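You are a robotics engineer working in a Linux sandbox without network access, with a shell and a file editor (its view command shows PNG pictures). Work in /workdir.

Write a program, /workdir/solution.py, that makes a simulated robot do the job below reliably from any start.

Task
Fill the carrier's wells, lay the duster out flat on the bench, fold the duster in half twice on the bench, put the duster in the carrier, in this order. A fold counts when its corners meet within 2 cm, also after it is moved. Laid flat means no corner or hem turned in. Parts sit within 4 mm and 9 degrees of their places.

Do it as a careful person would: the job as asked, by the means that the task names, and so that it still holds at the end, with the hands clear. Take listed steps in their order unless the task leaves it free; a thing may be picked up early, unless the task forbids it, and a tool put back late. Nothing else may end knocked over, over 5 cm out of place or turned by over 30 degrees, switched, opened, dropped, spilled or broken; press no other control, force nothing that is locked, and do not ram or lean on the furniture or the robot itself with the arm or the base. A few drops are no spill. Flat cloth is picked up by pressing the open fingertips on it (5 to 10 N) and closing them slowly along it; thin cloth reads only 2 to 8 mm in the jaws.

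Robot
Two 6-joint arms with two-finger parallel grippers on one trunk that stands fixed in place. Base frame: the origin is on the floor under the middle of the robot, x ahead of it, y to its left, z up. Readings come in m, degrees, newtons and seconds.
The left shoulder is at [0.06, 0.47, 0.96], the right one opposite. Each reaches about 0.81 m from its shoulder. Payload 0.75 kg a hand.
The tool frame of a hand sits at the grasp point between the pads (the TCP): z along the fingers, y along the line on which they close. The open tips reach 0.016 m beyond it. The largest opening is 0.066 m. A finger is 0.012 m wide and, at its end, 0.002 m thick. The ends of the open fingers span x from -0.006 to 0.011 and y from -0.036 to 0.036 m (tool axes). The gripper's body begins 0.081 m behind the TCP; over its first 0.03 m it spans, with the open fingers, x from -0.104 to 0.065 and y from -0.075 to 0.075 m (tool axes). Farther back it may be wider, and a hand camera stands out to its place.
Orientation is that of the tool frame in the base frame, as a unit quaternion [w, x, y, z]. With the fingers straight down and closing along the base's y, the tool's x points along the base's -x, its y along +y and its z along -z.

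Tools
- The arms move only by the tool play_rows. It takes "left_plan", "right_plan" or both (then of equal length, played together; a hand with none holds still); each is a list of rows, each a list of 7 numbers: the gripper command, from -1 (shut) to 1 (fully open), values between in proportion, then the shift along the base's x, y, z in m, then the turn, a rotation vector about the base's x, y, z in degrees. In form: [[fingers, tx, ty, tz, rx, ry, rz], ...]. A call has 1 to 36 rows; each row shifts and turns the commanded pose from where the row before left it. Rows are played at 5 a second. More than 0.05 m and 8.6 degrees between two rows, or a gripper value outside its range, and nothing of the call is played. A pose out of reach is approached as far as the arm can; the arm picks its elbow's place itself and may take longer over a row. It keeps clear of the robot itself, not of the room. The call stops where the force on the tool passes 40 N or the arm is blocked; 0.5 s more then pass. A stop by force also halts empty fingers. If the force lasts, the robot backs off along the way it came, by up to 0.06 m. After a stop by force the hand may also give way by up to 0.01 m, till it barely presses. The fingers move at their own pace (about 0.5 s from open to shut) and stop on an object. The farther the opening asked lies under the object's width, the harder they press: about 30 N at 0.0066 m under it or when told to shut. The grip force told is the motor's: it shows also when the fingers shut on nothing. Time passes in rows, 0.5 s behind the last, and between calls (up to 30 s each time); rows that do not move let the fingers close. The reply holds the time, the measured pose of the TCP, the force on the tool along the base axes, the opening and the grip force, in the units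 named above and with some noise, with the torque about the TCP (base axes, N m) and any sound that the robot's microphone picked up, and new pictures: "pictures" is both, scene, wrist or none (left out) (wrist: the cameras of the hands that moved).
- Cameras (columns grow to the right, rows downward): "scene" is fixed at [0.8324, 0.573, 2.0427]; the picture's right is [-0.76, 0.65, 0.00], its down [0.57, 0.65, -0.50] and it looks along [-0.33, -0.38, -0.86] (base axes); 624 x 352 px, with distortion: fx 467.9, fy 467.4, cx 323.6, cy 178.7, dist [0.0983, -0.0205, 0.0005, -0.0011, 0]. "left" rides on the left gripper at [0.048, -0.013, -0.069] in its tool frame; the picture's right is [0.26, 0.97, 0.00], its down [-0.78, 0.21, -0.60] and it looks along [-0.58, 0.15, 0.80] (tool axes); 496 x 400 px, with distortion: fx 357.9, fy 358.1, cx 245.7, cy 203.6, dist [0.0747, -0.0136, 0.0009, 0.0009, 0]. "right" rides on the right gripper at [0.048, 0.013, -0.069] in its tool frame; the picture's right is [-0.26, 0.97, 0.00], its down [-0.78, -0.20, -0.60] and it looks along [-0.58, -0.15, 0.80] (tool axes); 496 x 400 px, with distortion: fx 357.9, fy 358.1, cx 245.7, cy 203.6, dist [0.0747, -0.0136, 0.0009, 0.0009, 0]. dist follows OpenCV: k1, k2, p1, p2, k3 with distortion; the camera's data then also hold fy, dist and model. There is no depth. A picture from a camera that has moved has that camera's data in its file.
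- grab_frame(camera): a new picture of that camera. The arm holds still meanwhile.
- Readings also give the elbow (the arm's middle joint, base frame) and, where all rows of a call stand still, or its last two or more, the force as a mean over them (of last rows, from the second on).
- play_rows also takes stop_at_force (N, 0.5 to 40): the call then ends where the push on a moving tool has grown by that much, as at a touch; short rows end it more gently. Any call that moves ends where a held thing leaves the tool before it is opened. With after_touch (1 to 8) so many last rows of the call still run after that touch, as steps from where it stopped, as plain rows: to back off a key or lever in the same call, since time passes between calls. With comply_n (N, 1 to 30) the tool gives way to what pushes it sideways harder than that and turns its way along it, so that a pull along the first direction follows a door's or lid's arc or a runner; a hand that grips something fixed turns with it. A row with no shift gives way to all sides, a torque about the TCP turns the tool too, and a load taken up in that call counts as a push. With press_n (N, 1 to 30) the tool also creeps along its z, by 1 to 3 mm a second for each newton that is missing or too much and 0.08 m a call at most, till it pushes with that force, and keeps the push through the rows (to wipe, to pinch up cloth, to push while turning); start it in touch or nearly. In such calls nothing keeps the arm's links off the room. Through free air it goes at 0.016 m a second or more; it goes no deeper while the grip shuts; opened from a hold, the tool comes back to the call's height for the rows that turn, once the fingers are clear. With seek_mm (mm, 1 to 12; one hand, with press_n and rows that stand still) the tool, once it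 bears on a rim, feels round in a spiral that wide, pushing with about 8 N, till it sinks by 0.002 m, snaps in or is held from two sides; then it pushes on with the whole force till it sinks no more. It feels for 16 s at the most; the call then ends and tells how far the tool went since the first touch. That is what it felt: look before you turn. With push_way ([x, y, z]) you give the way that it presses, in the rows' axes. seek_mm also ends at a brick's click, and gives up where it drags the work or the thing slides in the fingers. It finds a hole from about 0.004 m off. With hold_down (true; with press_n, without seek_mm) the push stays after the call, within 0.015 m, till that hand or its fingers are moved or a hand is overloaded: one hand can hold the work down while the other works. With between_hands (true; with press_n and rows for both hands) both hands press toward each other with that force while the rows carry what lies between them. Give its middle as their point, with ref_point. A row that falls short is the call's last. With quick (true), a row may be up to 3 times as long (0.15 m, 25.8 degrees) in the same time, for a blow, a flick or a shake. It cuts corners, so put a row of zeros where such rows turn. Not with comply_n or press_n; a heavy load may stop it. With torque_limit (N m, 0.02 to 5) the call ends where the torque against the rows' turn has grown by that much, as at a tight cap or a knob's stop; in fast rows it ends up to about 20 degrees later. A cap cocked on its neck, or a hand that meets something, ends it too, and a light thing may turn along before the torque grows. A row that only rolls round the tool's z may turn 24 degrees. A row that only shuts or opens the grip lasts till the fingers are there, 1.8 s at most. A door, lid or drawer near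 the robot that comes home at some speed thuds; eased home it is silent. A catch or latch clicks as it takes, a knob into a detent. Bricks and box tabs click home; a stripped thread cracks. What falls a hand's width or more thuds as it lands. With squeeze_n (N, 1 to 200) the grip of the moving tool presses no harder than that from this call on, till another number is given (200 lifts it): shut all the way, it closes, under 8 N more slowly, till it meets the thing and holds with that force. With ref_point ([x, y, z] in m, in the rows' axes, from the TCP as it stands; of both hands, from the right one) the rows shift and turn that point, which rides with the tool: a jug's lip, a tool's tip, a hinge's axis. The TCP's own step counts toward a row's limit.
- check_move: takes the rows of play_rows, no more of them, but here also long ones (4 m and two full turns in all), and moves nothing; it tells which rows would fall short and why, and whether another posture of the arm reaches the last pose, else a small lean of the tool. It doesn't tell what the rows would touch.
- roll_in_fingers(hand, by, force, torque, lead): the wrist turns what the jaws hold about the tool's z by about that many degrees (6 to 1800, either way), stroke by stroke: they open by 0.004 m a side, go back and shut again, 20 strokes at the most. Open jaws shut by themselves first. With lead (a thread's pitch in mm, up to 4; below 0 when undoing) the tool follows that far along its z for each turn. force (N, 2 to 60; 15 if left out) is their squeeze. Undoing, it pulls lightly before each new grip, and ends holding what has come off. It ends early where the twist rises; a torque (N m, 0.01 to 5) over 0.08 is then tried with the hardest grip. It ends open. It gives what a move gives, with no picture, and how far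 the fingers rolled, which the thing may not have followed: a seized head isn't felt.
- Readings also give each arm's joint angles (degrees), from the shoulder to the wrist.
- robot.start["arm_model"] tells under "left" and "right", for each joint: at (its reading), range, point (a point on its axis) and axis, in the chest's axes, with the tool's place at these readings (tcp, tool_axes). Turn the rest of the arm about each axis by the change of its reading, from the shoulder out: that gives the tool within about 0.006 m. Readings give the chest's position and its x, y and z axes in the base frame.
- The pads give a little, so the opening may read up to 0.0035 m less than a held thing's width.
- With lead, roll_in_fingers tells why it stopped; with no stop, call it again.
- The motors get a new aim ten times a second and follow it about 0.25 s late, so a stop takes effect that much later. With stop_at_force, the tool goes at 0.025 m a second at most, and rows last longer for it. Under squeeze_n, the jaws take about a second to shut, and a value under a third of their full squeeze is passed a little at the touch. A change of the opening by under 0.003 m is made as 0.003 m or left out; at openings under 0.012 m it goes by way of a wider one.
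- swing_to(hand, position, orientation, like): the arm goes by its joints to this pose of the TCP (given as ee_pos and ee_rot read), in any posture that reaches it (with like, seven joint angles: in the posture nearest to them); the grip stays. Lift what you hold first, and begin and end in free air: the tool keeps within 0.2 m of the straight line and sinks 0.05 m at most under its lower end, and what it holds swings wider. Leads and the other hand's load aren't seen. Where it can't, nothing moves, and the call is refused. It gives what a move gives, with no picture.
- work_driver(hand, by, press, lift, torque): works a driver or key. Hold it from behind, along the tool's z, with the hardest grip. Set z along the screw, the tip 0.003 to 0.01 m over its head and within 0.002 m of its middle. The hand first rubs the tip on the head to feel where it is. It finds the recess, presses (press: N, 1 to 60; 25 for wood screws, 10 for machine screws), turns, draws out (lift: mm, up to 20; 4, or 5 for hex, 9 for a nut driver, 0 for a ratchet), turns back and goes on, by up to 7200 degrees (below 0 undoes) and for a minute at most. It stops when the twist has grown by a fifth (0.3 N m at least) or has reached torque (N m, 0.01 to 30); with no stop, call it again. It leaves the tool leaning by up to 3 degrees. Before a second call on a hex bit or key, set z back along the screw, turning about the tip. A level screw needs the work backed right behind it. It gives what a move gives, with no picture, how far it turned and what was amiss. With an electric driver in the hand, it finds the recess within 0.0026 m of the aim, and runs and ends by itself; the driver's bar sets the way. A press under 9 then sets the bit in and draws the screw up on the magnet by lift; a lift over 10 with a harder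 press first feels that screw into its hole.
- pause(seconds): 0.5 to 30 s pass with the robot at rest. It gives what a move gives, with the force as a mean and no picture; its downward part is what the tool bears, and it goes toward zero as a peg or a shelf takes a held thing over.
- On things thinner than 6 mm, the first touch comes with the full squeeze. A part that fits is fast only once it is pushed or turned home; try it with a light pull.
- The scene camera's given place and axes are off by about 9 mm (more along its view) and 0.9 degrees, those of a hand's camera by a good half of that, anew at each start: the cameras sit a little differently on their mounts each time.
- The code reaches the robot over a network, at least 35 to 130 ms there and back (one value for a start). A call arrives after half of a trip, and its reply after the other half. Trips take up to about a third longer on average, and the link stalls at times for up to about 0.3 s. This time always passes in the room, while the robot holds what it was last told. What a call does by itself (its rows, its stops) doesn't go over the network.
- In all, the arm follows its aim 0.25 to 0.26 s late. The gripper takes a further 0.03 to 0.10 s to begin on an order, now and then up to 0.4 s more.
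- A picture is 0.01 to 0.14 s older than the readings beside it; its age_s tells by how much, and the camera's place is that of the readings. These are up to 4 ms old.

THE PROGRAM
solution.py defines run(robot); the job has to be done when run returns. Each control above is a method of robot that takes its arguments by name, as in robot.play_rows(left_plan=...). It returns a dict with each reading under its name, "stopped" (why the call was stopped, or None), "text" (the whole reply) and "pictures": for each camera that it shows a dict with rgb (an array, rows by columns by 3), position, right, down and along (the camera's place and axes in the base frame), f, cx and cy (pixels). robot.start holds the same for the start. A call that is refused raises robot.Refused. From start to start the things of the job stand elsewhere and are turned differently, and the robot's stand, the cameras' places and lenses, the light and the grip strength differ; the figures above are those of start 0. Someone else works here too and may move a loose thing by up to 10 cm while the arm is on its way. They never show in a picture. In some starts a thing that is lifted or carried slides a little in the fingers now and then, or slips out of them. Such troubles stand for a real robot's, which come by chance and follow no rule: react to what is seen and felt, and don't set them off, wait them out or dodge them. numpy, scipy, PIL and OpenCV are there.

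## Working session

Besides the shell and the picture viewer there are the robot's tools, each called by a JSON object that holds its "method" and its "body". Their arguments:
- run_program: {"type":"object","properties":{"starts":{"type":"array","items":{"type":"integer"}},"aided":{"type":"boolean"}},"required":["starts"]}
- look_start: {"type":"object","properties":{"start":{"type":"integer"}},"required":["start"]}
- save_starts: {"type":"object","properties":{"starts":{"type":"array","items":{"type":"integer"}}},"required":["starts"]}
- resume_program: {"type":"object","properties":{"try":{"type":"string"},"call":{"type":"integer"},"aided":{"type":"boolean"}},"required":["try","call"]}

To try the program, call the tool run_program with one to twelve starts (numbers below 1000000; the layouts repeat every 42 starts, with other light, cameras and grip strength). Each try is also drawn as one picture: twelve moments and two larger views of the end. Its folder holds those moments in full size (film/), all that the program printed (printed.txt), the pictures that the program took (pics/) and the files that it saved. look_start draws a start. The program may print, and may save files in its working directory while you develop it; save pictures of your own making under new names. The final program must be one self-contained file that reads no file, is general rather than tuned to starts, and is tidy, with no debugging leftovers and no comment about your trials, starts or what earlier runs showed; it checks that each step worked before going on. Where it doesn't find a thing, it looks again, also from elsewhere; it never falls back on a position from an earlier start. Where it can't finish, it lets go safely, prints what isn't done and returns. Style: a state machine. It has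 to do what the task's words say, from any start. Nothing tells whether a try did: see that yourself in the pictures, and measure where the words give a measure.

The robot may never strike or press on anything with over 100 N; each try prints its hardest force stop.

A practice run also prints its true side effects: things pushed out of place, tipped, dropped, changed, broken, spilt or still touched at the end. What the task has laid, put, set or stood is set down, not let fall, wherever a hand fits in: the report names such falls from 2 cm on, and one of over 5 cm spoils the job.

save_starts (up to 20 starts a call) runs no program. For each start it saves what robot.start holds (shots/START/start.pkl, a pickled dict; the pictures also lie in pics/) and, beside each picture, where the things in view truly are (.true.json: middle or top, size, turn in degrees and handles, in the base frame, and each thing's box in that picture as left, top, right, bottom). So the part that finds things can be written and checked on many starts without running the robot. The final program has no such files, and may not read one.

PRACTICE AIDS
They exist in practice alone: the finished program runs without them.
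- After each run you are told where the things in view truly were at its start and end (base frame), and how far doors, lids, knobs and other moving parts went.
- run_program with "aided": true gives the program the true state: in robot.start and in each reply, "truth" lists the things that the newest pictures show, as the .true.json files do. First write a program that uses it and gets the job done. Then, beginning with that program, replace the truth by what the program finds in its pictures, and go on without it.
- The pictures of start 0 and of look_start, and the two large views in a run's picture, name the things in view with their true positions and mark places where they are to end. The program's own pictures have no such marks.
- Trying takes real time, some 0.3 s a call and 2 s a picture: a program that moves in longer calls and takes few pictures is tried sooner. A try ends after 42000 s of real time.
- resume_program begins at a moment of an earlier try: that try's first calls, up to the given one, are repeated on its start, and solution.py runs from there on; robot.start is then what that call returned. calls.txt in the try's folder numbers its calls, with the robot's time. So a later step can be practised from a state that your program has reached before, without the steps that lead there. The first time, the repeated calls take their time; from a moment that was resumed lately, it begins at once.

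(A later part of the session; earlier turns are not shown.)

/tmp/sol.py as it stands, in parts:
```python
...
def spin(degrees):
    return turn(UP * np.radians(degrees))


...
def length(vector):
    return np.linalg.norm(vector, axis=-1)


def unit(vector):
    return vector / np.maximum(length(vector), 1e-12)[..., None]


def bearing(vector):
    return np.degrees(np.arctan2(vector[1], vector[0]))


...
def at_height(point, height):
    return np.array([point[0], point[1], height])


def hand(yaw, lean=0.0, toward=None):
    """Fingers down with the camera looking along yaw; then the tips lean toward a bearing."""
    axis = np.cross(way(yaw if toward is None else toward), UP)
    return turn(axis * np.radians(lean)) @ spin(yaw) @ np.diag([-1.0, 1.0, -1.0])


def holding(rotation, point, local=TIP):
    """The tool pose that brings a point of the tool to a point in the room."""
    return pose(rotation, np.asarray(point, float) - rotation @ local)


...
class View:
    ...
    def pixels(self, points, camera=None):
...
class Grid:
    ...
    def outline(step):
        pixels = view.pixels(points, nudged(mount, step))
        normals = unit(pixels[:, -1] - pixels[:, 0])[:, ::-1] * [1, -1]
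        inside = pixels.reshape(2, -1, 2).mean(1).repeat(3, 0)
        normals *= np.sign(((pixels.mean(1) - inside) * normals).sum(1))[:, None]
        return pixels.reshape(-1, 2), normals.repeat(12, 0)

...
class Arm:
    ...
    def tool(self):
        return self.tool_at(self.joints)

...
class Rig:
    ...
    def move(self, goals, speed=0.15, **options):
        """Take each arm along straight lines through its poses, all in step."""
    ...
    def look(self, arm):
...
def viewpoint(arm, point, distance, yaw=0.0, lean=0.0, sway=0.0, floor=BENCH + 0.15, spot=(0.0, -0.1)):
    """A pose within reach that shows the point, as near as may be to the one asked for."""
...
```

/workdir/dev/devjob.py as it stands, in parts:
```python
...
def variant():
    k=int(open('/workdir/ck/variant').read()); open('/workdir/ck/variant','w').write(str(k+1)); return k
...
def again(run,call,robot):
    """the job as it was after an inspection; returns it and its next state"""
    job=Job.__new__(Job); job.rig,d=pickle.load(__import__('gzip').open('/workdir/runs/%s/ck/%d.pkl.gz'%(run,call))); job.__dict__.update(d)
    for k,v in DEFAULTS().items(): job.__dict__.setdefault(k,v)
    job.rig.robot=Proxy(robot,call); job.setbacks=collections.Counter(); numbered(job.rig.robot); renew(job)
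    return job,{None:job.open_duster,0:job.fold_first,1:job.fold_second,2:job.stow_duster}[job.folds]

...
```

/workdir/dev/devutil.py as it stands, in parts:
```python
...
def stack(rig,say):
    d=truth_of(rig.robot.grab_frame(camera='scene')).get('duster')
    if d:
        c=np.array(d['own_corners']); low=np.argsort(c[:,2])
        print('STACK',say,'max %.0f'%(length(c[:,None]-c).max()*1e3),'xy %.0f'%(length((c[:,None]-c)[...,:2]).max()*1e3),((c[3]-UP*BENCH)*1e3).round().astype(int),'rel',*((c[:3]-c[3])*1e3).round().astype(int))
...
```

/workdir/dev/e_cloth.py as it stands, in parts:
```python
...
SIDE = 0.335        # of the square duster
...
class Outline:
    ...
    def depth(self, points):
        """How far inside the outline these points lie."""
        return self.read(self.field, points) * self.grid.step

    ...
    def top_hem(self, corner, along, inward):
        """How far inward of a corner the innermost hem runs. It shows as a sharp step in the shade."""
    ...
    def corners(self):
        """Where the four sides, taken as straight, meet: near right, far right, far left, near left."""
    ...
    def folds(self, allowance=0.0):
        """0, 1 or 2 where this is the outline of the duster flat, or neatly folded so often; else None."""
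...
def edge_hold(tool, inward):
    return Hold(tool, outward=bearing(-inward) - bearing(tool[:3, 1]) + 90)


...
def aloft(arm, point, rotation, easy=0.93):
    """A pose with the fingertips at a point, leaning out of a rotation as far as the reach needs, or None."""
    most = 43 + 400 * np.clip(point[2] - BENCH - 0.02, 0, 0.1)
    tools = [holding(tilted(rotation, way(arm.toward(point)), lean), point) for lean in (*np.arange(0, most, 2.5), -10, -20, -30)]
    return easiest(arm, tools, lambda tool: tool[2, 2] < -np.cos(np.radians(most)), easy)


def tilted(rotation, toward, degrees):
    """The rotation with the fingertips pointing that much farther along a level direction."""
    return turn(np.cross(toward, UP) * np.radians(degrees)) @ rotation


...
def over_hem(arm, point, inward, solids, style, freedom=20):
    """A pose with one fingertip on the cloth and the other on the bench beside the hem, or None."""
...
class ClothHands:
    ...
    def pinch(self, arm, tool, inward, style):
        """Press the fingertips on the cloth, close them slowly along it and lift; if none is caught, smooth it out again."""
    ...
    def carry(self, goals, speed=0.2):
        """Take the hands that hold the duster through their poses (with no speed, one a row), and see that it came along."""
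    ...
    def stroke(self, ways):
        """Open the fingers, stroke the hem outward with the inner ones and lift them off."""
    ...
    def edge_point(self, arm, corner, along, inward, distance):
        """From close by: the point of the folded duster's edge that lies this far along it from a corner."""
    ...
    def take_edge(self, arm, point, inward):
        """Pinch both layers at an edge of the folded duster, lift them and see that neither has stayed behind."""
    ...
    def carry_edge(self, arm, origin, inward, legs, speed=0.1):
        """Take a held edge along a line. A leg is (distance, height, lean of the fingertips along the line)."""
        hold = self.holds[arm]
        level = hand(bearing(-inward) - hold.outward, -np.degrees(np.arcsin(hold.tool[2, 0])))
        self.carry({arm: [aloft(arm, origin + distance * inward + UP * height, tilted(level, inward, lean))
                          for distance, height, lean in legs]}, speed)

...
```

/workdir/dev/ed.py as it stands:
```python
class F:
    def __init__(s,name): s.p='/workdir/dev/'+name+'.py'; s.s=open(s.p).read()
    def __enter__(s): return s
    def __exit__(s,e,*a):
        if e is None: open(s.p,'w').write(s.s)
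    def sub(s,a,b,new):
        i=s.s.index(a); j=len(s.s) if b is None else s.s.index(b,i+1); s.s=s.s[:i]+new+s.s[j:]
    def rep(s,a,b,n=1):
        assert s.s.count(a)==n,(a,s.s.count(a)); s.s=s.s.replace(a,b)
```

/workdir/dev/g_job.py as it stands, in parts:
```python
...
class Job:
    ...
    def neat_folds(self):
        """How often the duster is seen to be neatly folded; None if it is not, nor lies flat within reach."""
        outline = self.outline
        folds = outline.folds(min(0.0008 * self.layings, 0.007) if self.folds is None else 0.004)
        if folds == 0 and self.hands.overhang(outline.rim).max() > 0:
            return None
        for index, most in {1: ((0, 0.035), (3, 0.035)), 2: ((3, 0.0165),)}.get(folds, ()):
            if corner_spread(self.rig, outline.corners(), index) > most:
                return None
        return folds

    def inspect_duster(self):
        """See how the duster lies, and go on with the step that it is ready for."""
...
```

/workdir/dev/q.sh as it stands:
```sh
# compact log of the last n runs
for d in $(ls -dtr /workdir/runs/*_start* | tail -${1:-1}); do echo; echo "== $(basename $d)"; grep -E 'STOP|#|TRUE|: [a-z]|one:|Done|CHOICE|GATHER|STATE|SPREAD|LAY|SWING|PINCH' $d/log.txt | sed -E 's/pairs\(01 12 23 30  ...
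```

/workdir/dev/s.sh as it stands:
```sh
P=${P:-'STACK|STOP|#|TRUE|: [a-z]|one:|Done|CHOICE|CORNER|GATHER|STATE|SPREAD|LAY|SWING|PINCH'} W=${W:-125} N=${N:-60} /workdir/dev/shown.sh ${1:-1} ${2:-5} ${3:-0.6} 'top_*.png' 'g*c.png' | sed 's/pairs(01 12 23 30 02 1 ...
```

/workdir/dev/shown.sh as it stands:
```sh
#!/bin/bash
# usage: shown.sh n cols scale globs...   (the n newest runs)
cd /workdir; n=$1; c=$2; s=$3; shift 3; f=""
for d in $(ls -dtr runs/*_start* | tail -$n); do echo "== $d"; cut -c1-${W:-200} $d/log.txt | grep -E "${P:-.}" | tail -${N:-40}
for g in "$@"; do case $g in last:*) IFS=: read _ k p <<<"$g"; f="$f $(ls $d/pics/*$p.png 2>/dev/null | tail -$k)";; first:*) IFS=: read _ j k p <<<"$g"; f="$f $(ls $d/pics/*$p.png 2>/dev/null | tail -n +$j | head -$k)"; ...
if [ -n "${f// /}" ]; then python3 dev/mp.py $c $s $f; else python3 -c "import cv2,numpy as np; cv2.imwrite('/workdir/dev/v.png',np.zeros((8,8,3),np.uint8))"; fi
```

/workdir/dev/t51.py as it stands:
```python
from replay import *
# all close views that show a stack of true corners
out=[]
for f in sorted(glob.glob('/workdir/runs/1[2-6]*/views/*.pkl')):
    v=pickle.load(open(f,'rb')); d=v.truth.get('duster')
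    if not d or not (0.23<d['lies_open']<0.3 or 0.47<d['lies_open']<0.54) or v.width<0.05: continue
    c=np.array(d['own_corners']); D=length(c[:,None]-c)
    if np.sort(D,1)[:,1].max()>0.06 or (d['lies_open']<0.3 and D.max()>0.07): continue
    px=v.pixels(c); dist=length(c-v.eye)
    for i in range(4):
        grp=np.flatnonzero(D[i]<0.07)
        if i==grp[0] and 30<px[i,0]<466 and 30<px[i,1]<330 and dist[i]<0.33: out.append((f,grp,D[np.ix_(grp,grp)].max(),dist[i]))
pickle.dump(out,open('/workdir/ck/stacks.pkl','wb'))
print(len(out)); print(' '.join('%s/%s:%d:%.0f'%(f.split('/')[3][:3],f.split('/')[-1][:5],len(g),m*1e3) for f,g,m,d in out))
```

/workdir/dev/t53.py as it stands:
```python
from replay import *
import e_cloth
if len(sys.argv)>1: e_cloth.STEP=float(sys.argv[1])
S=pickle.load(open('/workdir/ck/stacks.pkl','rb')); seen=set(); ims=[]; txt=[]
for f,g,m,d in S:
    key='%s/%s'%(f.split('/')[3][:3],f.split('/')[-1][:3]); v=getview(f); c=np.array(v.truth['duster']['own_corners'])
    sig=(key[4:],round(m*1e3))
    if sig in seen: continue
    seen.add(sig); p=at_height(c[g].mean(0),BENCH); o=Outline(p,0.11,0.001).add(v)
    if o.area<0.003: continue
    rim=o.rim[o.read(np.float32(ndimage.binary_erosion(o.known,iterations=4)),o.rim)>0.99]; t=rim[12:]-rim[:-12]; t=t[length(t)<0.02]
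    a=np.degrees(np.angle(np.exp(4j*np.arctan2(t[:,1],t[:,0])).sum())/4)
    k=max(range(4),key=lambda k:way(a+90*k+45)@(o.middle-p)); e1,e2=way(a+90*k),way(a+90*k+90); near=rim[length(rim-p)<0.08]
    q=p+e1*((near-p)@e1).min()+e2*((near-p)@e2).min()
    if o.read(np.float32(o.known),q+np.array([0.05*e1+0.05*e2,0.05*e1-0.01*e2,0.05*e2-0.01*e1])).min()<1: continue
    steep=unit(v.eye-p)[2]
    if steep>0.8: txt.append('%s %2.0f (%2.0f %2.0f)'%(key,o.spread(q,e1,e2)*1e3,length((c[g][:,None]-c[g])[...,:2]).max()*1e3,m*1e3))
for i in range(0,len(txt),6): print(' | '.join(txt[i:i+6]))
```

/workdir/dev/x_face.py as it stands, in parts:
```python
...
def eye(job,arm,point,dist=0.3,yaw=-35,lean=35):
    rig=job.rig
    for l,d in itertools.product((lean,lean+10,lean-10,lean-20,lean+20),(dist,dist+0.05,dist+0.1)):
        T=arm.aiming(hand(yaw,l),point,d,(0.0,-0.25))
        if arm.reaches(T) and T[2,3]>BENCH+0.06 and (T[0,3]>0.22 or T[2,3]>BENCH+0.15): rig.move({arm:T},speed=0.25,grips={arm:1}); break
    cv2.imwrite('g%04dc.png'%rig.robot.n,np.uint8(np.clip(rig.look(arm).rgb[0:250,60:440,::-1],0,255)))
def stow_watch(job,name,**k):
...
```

```bash
cd /workdir/dev; cat > /tmp/e.py <<'E'
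from ed import F
with F('e_cloth') as f:
    f.sub('    def top_hem(self','        entries = (self.depth(fan)','''    def top_hem(self, point, inward, half=0.012):
        """How far inward of a point the innermost hem runs. It shows as a sharp step in the shade."""
        offsets = np.arange(-0.015, 0.05, 0.001)
        fan = point + np.arange(-half, half, 0.001)[:, None, None] * np.cross(UP, inward) + offsets[:, None] * inward
''')
    f.sub('        top = corner + self.top_hem','        rim = np.vstack([top','''        top = corner + self.top_hem(corner + 0.033 * first, second) * second + self.top_hem(corner + 0.033 * second, first) * first
        blunt = self.top_hem(top, unit(first + second), 0.005) - 0.0025
        top = top + 2 * unit(first + second) * (blunt if 0.002 < blunt < 0.016 else 0)      # its tip may be tucked under
''')
    f.rep("found = holding(spin(bearing(left - right) - 90), (left + right) / 2, np.array([0.004, SIDE / 2, 0]))",
          "found = holding(spin(bearing(left - right) - 90.4), (left + right) / 2, np.array([0.005, SIDE / 2 + 0.003, 0]))",1)
with F('g_job') as f:
    f.rep("outline.folds(min(0.0008 * self.layings, 0.007) if self.folds is None else 0.004)","outline.folds({0: 0.004, 1: 0.005, 2: 0.012}.get(self.folds, min(0.0008 * self.layings, 0.007)))",1)
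E
PYTHONPATH=. python3 /tmp/e.py; python3 t51.py >/dev/null; sed -i 's/steep>0.8/steep>0.7/' t53.py; python3 t53.py
```

```text
122/505 45 (49 49) | 123/530 19 (20 20) | 124/521 18 (24 25) | 137/477 32 (10 17) | 137/484 24 (10 16) | 137/495 14 ( 3 10)
139/428 46 (53 56) | 139/472 47 (51 52) | 139/485 47 (51 52) | 139/496 46 (47 50) | 141/375  3 ( 3  7) | 141/377 10 ( 7 11)
141/397  6 ( 8  8) | 141/410  6 ( 9  9) | 141/432 31 (30 30) | 148/423  7 ( 9  9) | 149/447  3 (19 20) | 149/477  9 (19 21)
152/305  0 ( 4  6) | 152/327  0 ( 3  5) | 152/329 40 (13 13) | 152/483  7 ( 2  3) | 152/485 20 (12 12) | 153/317  0 ( 3  6)
153/337  6 ( 8 20) | 154/423  5 ( 8  8) | 154/436  5 ( 8  8) | 154/449  5 ( 9  9) | 158/478 22 (20 20) | 160/460  5 ( 8  8)
163/318 13 (11 13) | 165/432 27 (14 17) | 165/434  7 ( 6  8) | 165/438 29 (14 17) | 165/455 14 (10 16) | 165/465 14 (10 15)
165/485  9 ( 5 13) | 166/280 29 (16 16) | 166/282  0 ( 0  2) | 166/284  4 ( 0  2) | 166/286 29 (16 16) | 166/303 31 (25 26)
166/380 28 (19 19) | 166/382  2 ( 5  7) | 166/398 27 (19 19) | 166/400  2 ( 5  7) | 166/402  2 ( 5  7) | 166/404 26 (19 19)
166/423  0 (11 15) | 166/433  0 (11 15)
```

```bash
cd /workdir/dev; sed -i 's/top = top + 2 \* unit(first + second) \* (blunt/top = top + unit(first + second) * (blunt/' e_cloth.py; sed -i 's/((0, 0.035), (3, 0.035))/((0, 0.026), (3, 0.026))/' g_job.py; python3 t53.py | tr '|' '\n' | grep -E "137/|152/|16[56]/" | tr '\n' '|'
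cat > x_f2.py <<'E'
from devjob import *
def fold2(job,legs,last=(-0.038,0.018,-30),hold=0.07,watch=True,speed=0.1):
    h=job.hands; rig=job.rig; corners=job.outline.corners(); arm=h.left; along=unit(corners[3]-corners[0]); ahead=np.cross(along,UP)
    left=h.edge_point(arm,corners[3],ahead,-along,hold-0.004); right=h.edge_point(arm,corners[0],ahead,along,hold)
    h.take_edge(arm,right,along); R=h.right; n=length(left-right)
    def see():
        if watch:
            p=at_height(arm.tip,BENCH+0.04)+0.03*ahead; v=rig.look(R); q=v.pixels(p).ravel(); k=length(p-v.eye)/0.28
            cv2.imwrite('g%04dc.png'%rig.robot.n,np.uint8(np.clip(cv2.warpAffine(v.rgb,np.array([[k,0,150-k*q[0]],[0,k,130-k*q[1]]]),(300,260)),0,255))[...,::-1])
    if watch: rig.move({R:viewpoint(R,right+0.17*along+0.03*UP,0.4,0,25,floor=BENCH+0.15)},speed=0.3); see()
    legs=[(d-n if d>0 else d,z,l) for d,z,l in legs]
    for leg in ([[l] for l in legs] if watch else [legs]): h.carry_edge(arm,left,along,leg,speed); see()
    h.carry_edge(arm,left,along,[last],speed=0.05); see()
    h.stroke({arm:along}); h.holds.clear(); job.expected=(job.expected+corners[2:].mean(0))/2; job.inspect_duster()
E
cat > ../solution.py <<'E'
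import sys; sys.path.insert(0,'/workdir/dev')
from x_f2 import *
@guarded
def run(robot):
    job,st=again('166_start45',282,robot)
    fold2(job,[(0.12,0.08,-30),(-0.16,0.078,-45),(-0.1,0.064,-35),(-0.072,0.052,-30)])
E
sed -n '281,283p' ../runs/166_start45/calls.txt; grep "^282" ../runs/166_start45/log.txt | tail -1
```

```text
 137/477 20 (10 17) | 137/484 17 (10 16) | 137/495 12 ( 3 10)|152/305  0 ( 4  6) | 152/327  0 ( 3  5) | 152/329 27 (13 13) | 152/483  4 ( 2  3) | 152/485 11 (12 12) | 165/432 21 (14 17) | 165/434  7 ( 6  8) | 165/438 20 (14 17) | 165/455 14 (10 16) | 165/465 14 (10 15)|165/485  9 ( 5 13) | 166/280 29 (16 16) | 166/282  0 ( 0  2) | 166/284  4 ( 0  2) | 166/286 29 (16 16) | 166/303 31 (25 26)|166/380 15 (19 19) | 166/382  2 ( 5  7) | 166/398 14 (19 19) | 166/400  2 ( 5  7) | 166/402  2 ( 5  7) | 166/404 14 (19 19)|166/423  0 (11 15) | 166/433  0 (11 15)|281 451.9 s play_rows
282 452.7 s play_rows
283 454.0 s play_rows
282 STATE folds 1 t=453
```

```bash
cd /workdir/dev; sed -i 's/((0, 0.026), (3, 0.026))/((0, 0.031), (3, 0.031))/' g_job.py
```

```text
(no output)
```

{"method": "resume_program", "body": {"try": "166_start45", "call": 282, "aided": true}}

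```text
start 45: the program ran to its end; ended at 499 s after 30 calls; force stops 0; side effects: none; picture: runs/167_start45/film.png
truly, at the start (base frame, m): screen spray middle [0.518, -0.439, 0.796], turned -95.0 degrees; contact cleaner middle [0.529, -0.309, 0.791], turned -95.0 degrees; dusting brush middle [0.539, -0.185, 0.784], turned -95.0 degrees; heat paste middle [0.513, -0.503, 0.767], turned -95.0 degrees; solder dispenser middle [0.523, -0.374, 0.775], turned -95.0 degrees; fuse pack middle [0.534, -0.244, 0.77], turned -95.0 degrees; duster middle [0.478, 0.113, 0.761], its own corners [[0.453, 0.121, 0.741], [0.393, 0.057, 0.761], [0.601, 0.076, 0.741], [0.523, 0.215, 0.742]], 24% lying open; carrier top [0.347, -0.264, 0.744], turned -95.0 degrees; house-call carrier middle [0.342, -0.329, 0.757], turned -95.0 degrees; long steel tray middle [0.526, -0.344, 0.746], turned -95.0 degrees
truly, at the end (base frame, m): screen spray middle [0.407, -0.414, 0.796], turned -54.0 degrees; contact cleaner middle [0.403, -0.477, 0.791], turned -119.0 degrees; dusting brush middle [0.339, -0.408, 0.784], turned -120.0 degrees; heat paste middle [0.335, -0.472, 0.767], turned 141.0 degrees; solder dispenser middle [0.27, -0.402, 0.775], turned -90.0 degrees; fuse pack middle [0.263, -0.464, 0.77], turned -95.0 degrees; duster middle [0.423, 0.282, 0.747], its own corners [[0.351, 0.358, 0.743], [0.363, 0.372, 0.752], [0.369, 0.378, 0.746], [0.352, 0.357, 0.741]], 27% lying open; bench top [0.535, -0.265, 0.74], turned -95.0 degrees; carrier top [0.348, -0.264, 0.744], turned -95.0 degrees; house-call carrier middle [0.342, -0.329, 0.757], turned -95.0 degrees; folded blue t-shirt middle [0.382, -0.738, 0.769], turned -94.0 degrees; folded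 blue t-shirt middle [0.388, -0.746, 0.749], turned -96.0 degrees; long steel tray middle [0.526, -0.344, 0.746], turned -95.0 degrees; blue plug middle [0.333, 0.54, 0.746], turned -95.0 degrees
```

```bash
cd /workdir; dev/q.sh 1; dev/s.sh 1 7 0.68 >/dev/null
```

```text
== 167_start45
l3:3.0 0.27 [21 10 27 2 27 22] z [3 12 6 1] => None t=498 #312
 
```

View /workdir/dev/v.png

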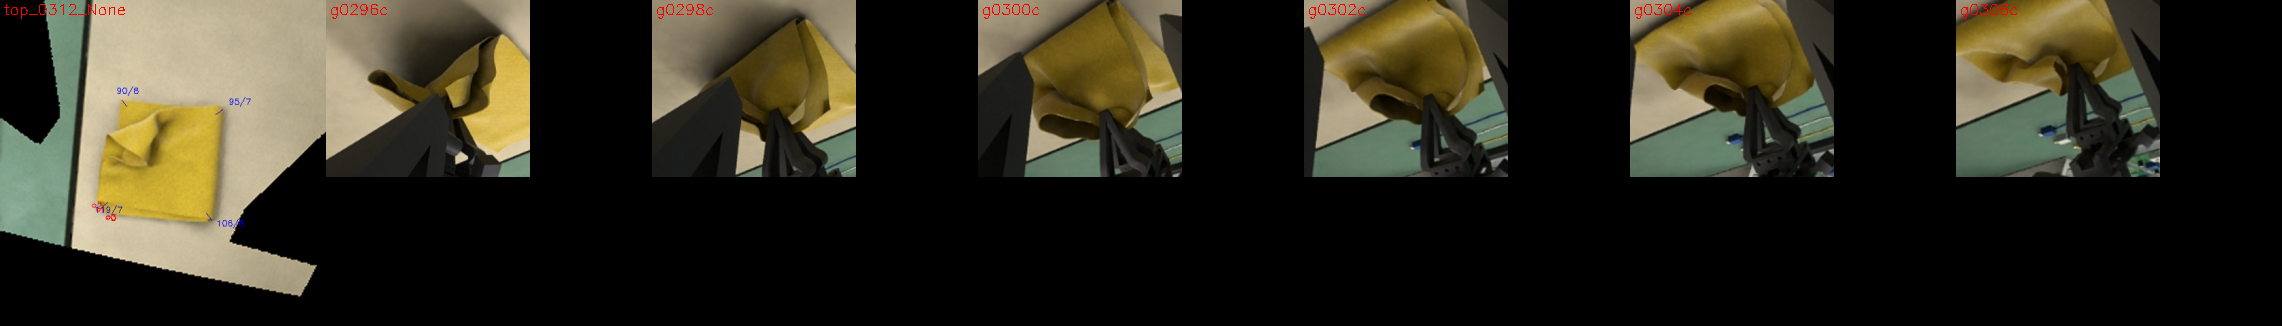

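```bash
cd /workdir/dev; sed -i "s/,0,255))\[...,::-1\])$/,0,255))[::-1,::-1,::-1])/" x_f2.py; grep -c '::-1,::-1,::-1' x_f2.py; python3 - <<'E'
import cv2,glob,numpy as np
ims=[cv2.imread(f)[::-1,::-1] for f in sorted(glob.glob('/workdir/runs/167_start45/g*c.png'))]
ims=[cv2.resize(np.uint8(255*(i/255)**0.7),None,fx=1.3,fy=1.3,interpolation=cv2.INTER_CUBIC) for i in ims]
cv2.imwrite('v.png',np.vstack([np.hstack(ims[:3]),np.hstack(ims[3:])]))
E
```

```text
1
```

View /workdir/dev/v.png

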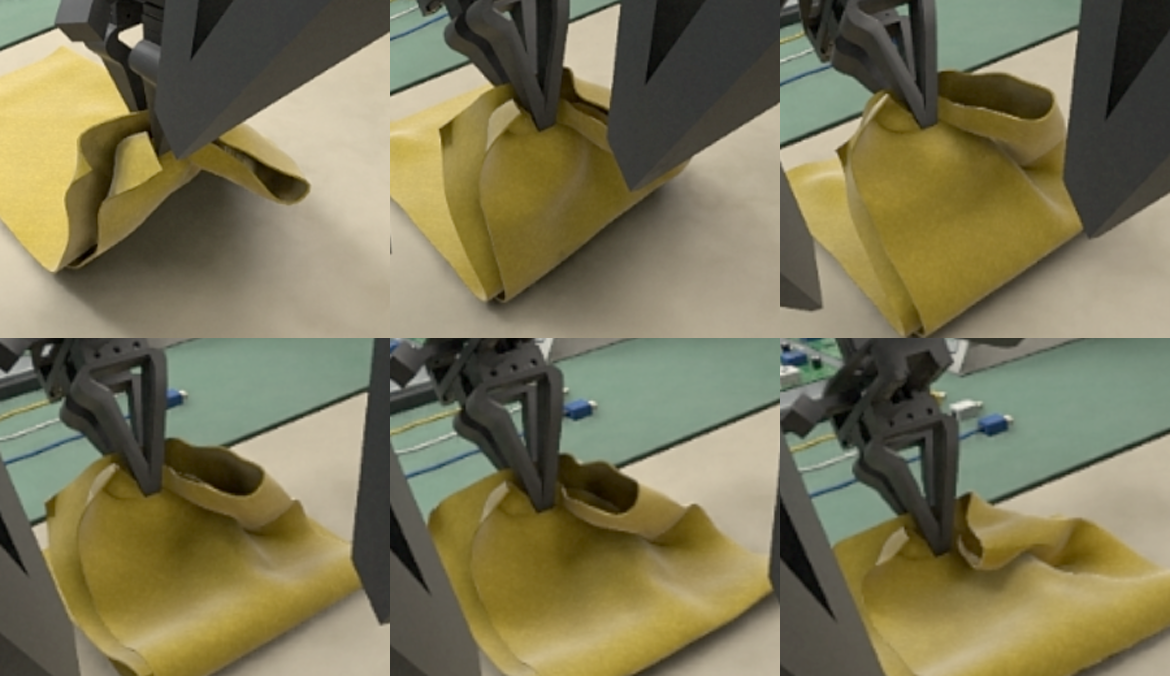

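```bash
cd /workdir/dev; cat > /tmp/e.py <<'E'
from ed import F
with F('e_cloth') as f:
    f.sub('        """Take a held edge along a line.','    def strip_at_hand','''        """Take a held edge along a line. A leg is (distance, height, lean of the fingertips along the line, yaw)."""
        hold = self.holds[arm]
        level = hand(bearing(-inward) - hold.outward, -np.degrees(np.arcsin(hold.tool[2, 0])))
        self.carry({arm: [aloft(arm, origin + distance * inward + UP * height, spin(yaw) @ tilted(level, inward, lean))
                          for distance, height, lean, yaw in legs]}, speed)

''')
    f.rep('[(0.075, 0.068, 0)]','[(0.075, 0.068, 0, 0)]',1)
    f.rep('0.08, -30), (-0.16, 0.078, -45), (-0.1, 0.064, -35), (-0.072, 0.052, -30)]','0.08, -30, 0), (-0.16, 0.078, -45, 0), (-0.1, 0.064, -35, 0), (-0.072, 0.052, -30, 0)]',1)
    f.rep('[(-0.038, 0.018, -30)]','[(-0.038, 0.018, -30, 0)]',1)
E
PYTHONPATH=. python3 /tmp/e.py
sed -i 's/last=(-0.038,0.018,-30)/last=(-0.038,0.018,-30,0)/; s/legs=\[(d-n if d>0 else d,z,l) for d,z,l in legs\]/legs=[(d-n if d>0 else d,*r) for d,*r in legs]/; s/viewpoint(R,right+0.17\*along+0.03\*UP,0.4,0,25,floor=BENCH+0.15)/viewpoint(R,right+0.2*along+0.05*UP,0.42,0,25,floor=BENCH+0.15,spot=(0,-0.2))/' x_f2.py
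cat > g.sh <<'E'
# side views and last top view of the last n runs, one row each
cd /workdir; python3 - $1 <<'P'
import cv2,glob,numpy as np,os,sys
rows=[]
for d in sorted(glob.glob('runs/*_start*'),key=os.path.getmtime)[-int(sys.argv[1]):]:
    ims=[cv2.imread(f) for f in sorted(glob.glob(d+'/g*c.png'))]; t=cv2.imread(sorted(glob.glob(d+'/top_*'))[-1])[110:370,90:390]
    rows.append(np.hstack([cv2.resize(np.uint8(255*(i/255)**0.75),(210,182),interpolation=cv2.INTER_AREA) for i in ims+[t]]))
w=max(r.shape[1] for r in rows)
cv2.imwrite('dev/v.png',np.hstack(rows) if w==210 else np.vstack([np.pad(r,((0,0),(0,w-r.shape[1]),(0,0))) for r in rows]))
P
E
chmod +x g.sh; echo 0 > ../ck/variant
cat > ../solution.py <<'E'
import sys; sys.path.insert(0,'/workdir/dev')
from x_f2 import *
@guarded
def run(robot):
    job,st=again('166_start45',282,robot); k=variant()
    if k==0: fold2(job,[(0.12,0.09,-30,25),(-0.16,0.09,-45,40),(-0.1,0.064,-35,15),(-0.072,0.052,-30,0)])
    if k==1: fold2(job,[(0.12,0.08,-30,0),(-0.16,0.078,-45,0),(-0.1,0.064,-35,0),(-0.072,0.052,-30,0)],hold=0.084)
E
```

```text
(no output)
```

{"method": "resume_program", "body": {"try": "166_start45", "call": 282, "aided": true}}

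```text
start 45: the program ran to its end; ended at 503 s after 32 calls; force stops 0; side effects: none; picture: runs/168_start45/film.png
truly, at the start (base frame, m): screen spray middle [0.518, -0.439, 0.796], turned -95.0 degrees; contact cleaner middle [0.529, -0.309, 0.791], turned -95.0 degrees; dusting brush middle [0.539, -0.185, 0.784], turned -95.0 degrees; heat paste middle [0.513, -0.503, 0.767], turned -95.0 degrees; solder dispenser middle [0.523, -0.374, 0.775], turned -95.0 degrees; fuse pack middle [0.534, -0.244, 0.77], turned -95.0 degrees; duster middle [0.478, 0.113, 0.761], its own corners [[0.453, 0.121, 0.741], [0.393, 0.057, 0.761], [0.601, 0.076, 0.741], [0.523, 0.215, 0.742]], 24% lying open; carrier top [0.347, -0.264, 0.744], turned -95.0 degrees; house-call carrier middle [0.342, -0.329, 0.757], turned -95.0 degrees; long steel tray middle [0.526, -0.344, 0.746], turned -95.0 degrees
truly, at the end (base frame, m): screen spray middle [0.407, -0.414, 0.796], turned -54.0 degrees; contact cleaner middle [0.403, -0.477, 0.791], turned -119.0 degrees; dusting brush middle [0.339, -0.408, 0.784], turned -120.0 degrees; heat paste middle [0.335, -0.472, 0.767], turned 141.0 degrees; solder dispenser middle [0.27, -0.402, 0.775], turned -90.0 degrees; fuse pack middle [0.263, -0.464, 0.77], turned -95.0 degrees; duster middle [0.421, 0.285, 0.746], its own corners [[0.35, 0.368, 0.743], [0.358, 0.371, 0.754], [0.365, 0.374, 0.747], [0.351, 0.367, 0.741]], 25% lying open; bench top [0.535, -0.265, 0.74], turned -95.0 degrees; carrier top [0.348, -0.264, 0.744], turned -95.0 degrees; blue plug middle [0.333, 0.54, 0.746], turned -95.0 degrees; blue lead middle [0.464, 0.528, 0.743]; house-call carrier middle [0.342, -0.329, 0.757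], turned -95.0 degrees; folded blue t-shirt middle [0.382, -0.738, 0.769], turned -94.0 degrees; folded blue t-shirt middle [0.388, -0.746, 0.749], turned -96.0 degrees; long steel tray middle [0.526, -0.344, 0.746], turned -95.0 degrees
```

{"method": "resume_program", "body": {"try": "166_start45", "call": 282, "aided": true}}

```text
start 45: the program ran to its end; ended at 502 s after 32 calls; force stops 0; side effects: none; picture: runs/169_start45/film.png
truly, at the start (base frame, m): screen spray middle [0.518, -0.439, 0.796], turned -95.0 degrees; contact cleaner middle [0.529, -0.309, 0.791], turned -95.0 degrees; dusting brush middle [0.539, -0.185, 0.784], turned -95.0 degrees; heat paste middle [0.513, -0.503, 0.767], turned -95.0 degrees; solder dispenser middle [0.523, -0.374, 0.775], turned -95.0 degrees; fuse pack middle [0.534, -0.244, 0.77], turned -95.0 degrees; duster middle [0.478, 0.113, 0.761], its own corners [[0.453, 0.121, 0.741], [0.393, 0.057, 0.761], [0.601, 0.076, 0.741], [0.523, 0.215, 0.742]], 24% lying open; carrier top [0.347, -0.264, 0.744], turned -95.0 degrees; house-call carrier middle [0.342, -0.329, 0.757], turned -95.0 degrees; long steel tray middle [0.526, -0.344, 0.746], turned -95.0 degrees
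truly, at the end (base frame, m): screen spray middle [0.407, -0.414, 0.796], turned -54.0 degrees; contact cleaner middle [0.403, -0.477, 0.791], turned -119.0 degrees; dusting brush middle [0.339, -0.408, 0.784], turned -120.0 degrees; heat paste middle [0.335, -0.472, 0.767], turned 141.0 degrees; solder dispenser middle [0.27, -0.402, 0.775], turned -90.0 degrees; fuse pack middle [0.263, -0.464, 0.77], turned -95.0 degrees; duster middle [0.424, 0.283, 0.746], its own corners [[0.35, 0.366, 0.743], [0.365, 0.366, 0.754], [0.376, 0.371, 0.753], [0.352, 0.365, 0.741]], 24% lying open; bench top [0.535, -0.265, 0.74], turned -95.0 degrees; carrier top [0.348, -0.264, 0.744], turned -95.0 degrees; blue plug middle [0.333, 0.54, 0.746], turned -95.0 degrees; blue lead middle [0.464, 0.528, 0.743]; house-call carrier middle [0.342, -0.329, 0.757], turned -95.0 degrees; folded blue t-shirt middle [0.382, -0.738, 0.769], turned -94.0 degrees; folded blue t-shirt middle [0.388, -0.746, 0.749], turned -96.0 degrees; long steel tray middle [0.526, -0.344, 0.746], turned -95.0 degrees
```

```bash
cd /workdir; dev/q.sh 2; dev/g.sh 2
```

```text
== 168_start45
l3:4.6 s22 0.25 [14 10 17 2 17 15] z [3 14 7 1] => None t=503 #314
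 
== 169_start45
l3:8.6 s28 0.24 [19 12 27 3 28 18] z [3 14 13 1] => None t=502 #314
 
```

View /workdir/dev/v.png

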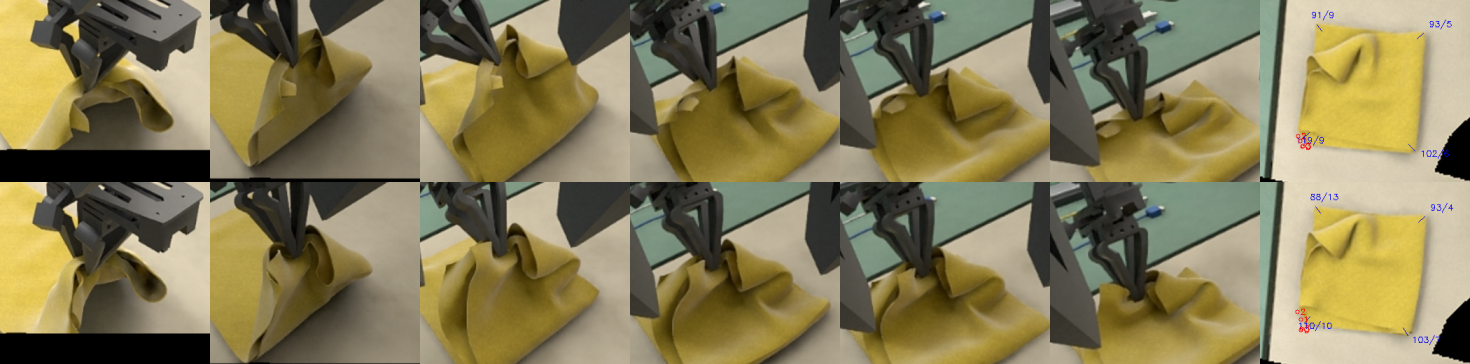

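```bash
cd /workdir; ls runs/121_start13 | grep -vE "^(near|top|g0)" | tr '\n' ' '; ls dev/old | tr '\n' ' '; echo; grep -hE "legs ?=.*-(30|45|60)" dev/old/*.py dev/x_*.py | sed 's/^ *//' | cut -c1-170 | sort | uniq -c; cat dev/x_strip.py | head -30 | cut -c1-190
```

```text
calls.txt ck film film.png log.txt outl pics printed.txt solution.py views e_cloth_151.py e_cloth_162.py e_cloth_c10.py e_cloth_c11a.py e_cloth_c8.py e_cloth_v1.py e_cloth_v2.py e_cloth_v3.py g_job_151.py g_job_162.py g_job_c10.py g_job_c11a.py g_job_c8.py g_job_v1.py solution_147.py 
      3 legs = [(0.12 - length(left - right), 0.08, -30), (-0.16, 0.078, -45), (-0.1, 0.064, -35), (-0.072, 0.052, -30)]
from x_fold import *
def trial(job,k,tl=4,follow=1.0,force=7,bite=0.028,gape=0.036,lean=0,share=0.42):
    rig=job.rig; arm=rig.left; corners=job.outline.corners()
    right,left=(n+share*(f-n) for n,f in (corners[[0,1]],corners[[3,2]])); along=unit(left-right)
    right=close_look(rig,arm,right).edge(right,along)
    rot=turn(np.cross(along,UP)*np.radians(tl))@hand(bearing(along)-90,lean); tool=holding(rot,right+(bite-gape/2)*along)
    press_on(rig,arm,tool,gape,force)
    widths=np.r_[np.arange(gape-0.005,0.006,-0.005),0,0]; steps=-follow*np.diff(np.r_[gape,np.maximum(widths,0.004)])/2
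    p0=arm.tip
    rig.take(rig.robot.play_rows(left_plan=[[float(order(w)),*map(float,s*along),0,0,0] for w,s in zip(widths,steps)],press_n=force,push_way=DOWN)); arm.grip=-1.0
    w0=arm.width; T=arm.tool; p1=arm.tip; f0=arm.force; rig.play({arm:[shifted(T,UP*0.001),None,None]}); print('eased',f0,arm.force,(arm.tip-p1)*1e3,arm.width*1e3)
    rig.move({arm:[shifted(T,UP*0.025),shifted(T,UP*0.06+0.025*along)]},speed=0.08)
    shot(rig,arm,'%02d'%k); c=tcorners(rig)
    print('TRIAL',k,(tl,follow,force,bite,gape,lean),'str %.2f from %.0f to %.0f w %.1f %.1f'%(arm.stretch(tool),(p0-right)@along*1e3,(p1-right)@along*1e3,w0*1e3,arm.width*1e3),*((c[1:3]-UP*
    rig.move({arm:[holding(hand(bearing(along)-90,25,bearing(along)),right+0.018*along+UP*z) for z in (0.035,0.014)]},speed=0.08)
    release(rig,{arm:Hold(T,outward=-90)}); return c[1:3,2].min()>BENCH+0.03
```

```bash
cd /workdir/dev; cat > x_f2.py <<'E'
from devjob import *
def fold2(job,legs,hold=0.07,style=TWO_PLY,offs=(-0.001,-0.003,-0.0007,0.004),speed=0.1,target=None):
    """legs: (distance from the right end, or if negative from the left; height; lean; yaw; aside); None: look"""
    h=job.hands; rig=job.rig; corners=job.outline.corners(); arm=h.left; along=unit(corners[3]-corners[0]); ahead=np.cross(along,UP); R=h.right
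    left=corners[3]+((target or hold-0.004)+offs[0])*ahead-offs[1]*along; right=corners[0]+(hold+offs[2])*ahead+offs[3]*along; n=length(left-right)
    tool=over_hem(arm,right,along,h.solids,style); h.pinch(arm,tool,along,style); h.holds[arm]=edge_hold(tool,along); first=True
    def see():
        p=at_height(arm.tip,BENCH+0.04)+0.02*ahead-0.02*along; v=rig.look(R); q=v.pixels(p).ravel(); k=length(p-v.eye)/0.3
        cv2.imwrite('g%04dc.png'%rig.robot.n,np.uint8(np.clip(cv2.warpAffine(v.rgb,np.array([[k,0,150-k*q[0]],[0,k,130-k*q[1]]]),(300,260)),0,255))[::-1,::-1,::-1])
    for group in legs:
        T=[aloft(arm,(right if d>0 else left)+d*along+UP*z+a*ahead,spin(yaw)@tilted(hand(bearing(along)-90),along,lean)) for d,z,lean,yaw,a in ((*g,0,0)[:5] for g in group)]
        h.carry({arm:T},0.05 if group is legs[-1] else speed)
        if first: rig.move({R:viewpoint(R,right+0.2*along+0.05*UP,0.46,0,25,floor=BENCH+0.15,spot=(0,-0.2))},speed=0.3); first=False
        if group is not legs[-1]: see()
    h.stroke({arm:along}); see(); stack(rig,'end')
E
cat > g.sh <<'E'
cd /workdir; for d in $(ls -dtr runs/*_start* | tail -$1); do grep -hE "PINCH|STACK" $d/log.txt | sed -E 's/.* w ([0-9.]+).*/w \1/; s/ +/ /g' | tr '\n' ' '; echo; done; python3 - $1 <<'P'
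import cv2,glob,numpy as np,os,sys
rows=[]
for d in sorted(glob.glob('runs/*_start*'),key=os.path.getmtime)[-int(sys.argv[1]):]:
    ims=[cv2.imread(f) for f in sorted(glob.glob(d+'/g*c.png'))]
    rows.append(np.hstack([cv2.resize(np.uint8(255*(i/255)**0.75),(210,182),interpolation=cv2.INTER_AREA) for i in ims]))
w=max(r.shape[1] for r in rows)
cv2.imwrite('dev/v.png',np.hstack(rows) if w==210 else np.vstack([np.pad(r,((0,0),(0,w-r.shape[1]),(0,0))) for r in rows]))
P
E
echo 0 > ../ck/variant
cat > ../solution.py <<'E'
import sys; sys.path.insert(0,'/workdir/dev')
from x_f2 import *
@guarded
def run(robot):
    job,st=again('166_start45',282,robot); k=variant(); end=[[(-0.1,0.07,-40),(-0.072,0.052,-30)],[(-0.038,0.018,-30)]]
    if k==0: fold2(job,[[(0.06,0.07,-15)],[(0.095,0.115,-35)],[(0.16,0.135,-50)],[(-0.14,0.105,-55)]]+end)
    if k==1: fold2(job,[[(0.075,0.068,0,0,0.02)],[(0.12,0.095,-30,15,0.05)],[(0.17,0.1,-50,25,0.055)],[(-0.13,0.085,-50,15,0.03)]]+end)
E
```

```text
(no output)
```

{"method": "resume_program", "body": {"try": "166_start45", "call": 282, "aided": true}}

```text
start 45: the program ran to its end; ended at 487 s after 23 calls; force stops 0; side effects: none; picture: runs/170_start45/film.png
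truly, at the start (base frame, m): screen spray middle [0.518, -0.439, 0.796], turned -95.0 degrees; contact cleaner middle [0.529, -0.309, 0.791], turned -95.0 degrees; dusting brush middle [0.539, -0.185, 0.784], turned -95.0 degrees; heat paste middle [0.513, -0.503, 0.767], turned -95.0 degrees; solder dispenser middle [0.523, -0.374, 0.775], turned -95.0 degrees; fuse pack middle [0.534, -0.244, 0.77], turned -95.0 degrees; duster middle [0.478, 0.113, 0.761], its own corners [[0.453, 0.121, 0.741], [0.393, 0.057, 0.761], [0.601, 0.076, 0.741], [0.523, 0.215, 0.742]], 24% lying open; carrier top [0.347, -0.264, 0.744], turned -95.0 degrees; house-call carrier middle [0.342, -0.329, 0.757], turned -95.0 degrees; long steel tray middle [0.526, -0.344, 0.746], turned -95.0 degrees
truly, at the end (base frame, m): screen spray middle [0.407, -0.414, 0.796], turned -54.0 degrees; contact cleaner middle [0.403, -0.477, 0.791], turned -119.0 degrees; dusting brush middle [0.339, -0.408, 0.784], turned -120.0 degrees; heat paste middle [0.335, -0.472, 0.767], turned 141.0 degrees; solder dispenser middle [0.27, -0.402, 0.775], turned -90.0 degrees; fuse pack middle [0.263, -0.464, 0.77], turned -95.0 degrees; duster middle [0.421, 0.285, 0.746], its own corners [[0.349, 0.366, 0.743], [0.354, 0.368, 0.754], [0.364, 0.375, 0.747], [0.35, 0.364, 0.741]], 25% lying open; bench top [0.535, -0.265, 0.74], turned -95.0 degrees; carrier top [0.348, -0.264, 0.744], turned -95.0 degrees; blue lead middle [0.464, 0.528, 0.743]; blue plug middle [0.333, 0.54, 0.746], turned -95.0 degrees; white lead middle [0.468, 0.583, 0.743]; blue plug middle [0.594, 0.518, 0.746], turned -95.0 degrees; white plug middle [0.602, 0.573, 0.746], turned -95.0 degrees; yellow lead middle [0.473, 0.638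, 0.743]; yellow plug middle [0.598, 0.628, 0.746], turned -95.0 degrees
```

{"method": "resume_program", "body": {"try": "166_start45", "call": 282, "aided": true}}

```text
start 45: the program ran to its end; ended at 487 s after 23 calls; force stops 0; side effects: none; picture: runs/171_start45/film.png
truly, at the start (base frame, m): screen spray middle [0.518, -0.439, 0.796], turned -95.0 degrees; contact cleaner middle [0.529, -0.309, 0.791], turned -95.0 degrees; dusting brush middle [0.539, -0.185, 0.784], turned -95.0 degrees; heat paste middle [0.513, -0.503, 0.767], turned -95.0 degrees; solder dispenser middle [0.523, -0.374, 0.775], turned -95.0 degrees; fuse pack middle [0.534, -0.244, 0.77], turned -95.0 degrees; duster middle [0.478, 0.113, 0.761], its own corners [[0.453, 0.121, 0.741], [0.393, 0.057, 0.761], [0.601, 0.076, 0.741], [0.523, 0.215, 0.742]], 24% lying open; carrier top [0.347, -0.264, 0.744], turned -95.0 degrees; house-call carrier middle [0.342, -0.329, 0.757], turned -95.0 degrees; long steel tray middle [0.526, -0.344, 0.746], turned -95.0 degrees
truly, at the end (base frame, m): screen spray middle [0.407, -0.414, 0.796], turned -54.0 degrees; contact cleaner middle [0.403, -0.477, 0.791], turned -119.0 degrees; dusting brush middle [0.339, -0.408, 0.784], turned -120.0 degrees; heat paste middle [0.335, -0.472, 0.767], turned 141.0 degrees; solder dispenser middle [0.27, -0.402, 0.775], turned -90.0 degrees; fuse pack middle [0.263, -0.464, 0.77], turned -95.0 degrees; duster middle [0.428, 0.287, 0.745], its own corners [[0.341, 0.349, 0.743], [0.35, 0.364, 0.753], [0.352, 0.364, 0.748], [0.342, 0.349, 0.741]], 27% lying open; bench top [0.535, -0.265, 0.74], turned -95.0 degrees; carrier top [0.348, -0.264, 0.744], turned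 -95.0 degrees; blue lead middle [0.464, 0.528, 0.743]; blue plug middle [0.333, 0.54, 0.746], turned -95.0 degrees; white lead middle [0.468, 0.583, 0.743]; blue plug middle [0.594, 0.518, 0.746], turned -95.0 degrees; white plug middle [0.602, 0.573, 0.746], turned -95.0 degrees; yellow lead middle [0.473, 0.638, 0.743]; yellow plug middle [0.598, 0.628, 0.746], turned -95.0 degrees
```

```bash
cd /workdir; dev/g.sh 2
```

```text
w 7.3 305 STACK end max 19 xy 18 [350 364 1] rel [-1 2 2] [ 4 4 13] [14 11 6] 
w 4.3 305 STACK end max 21 xy 19 [342 349 1] rel [-1 0 2] [ 8 15 12] [10 15 7] 
```

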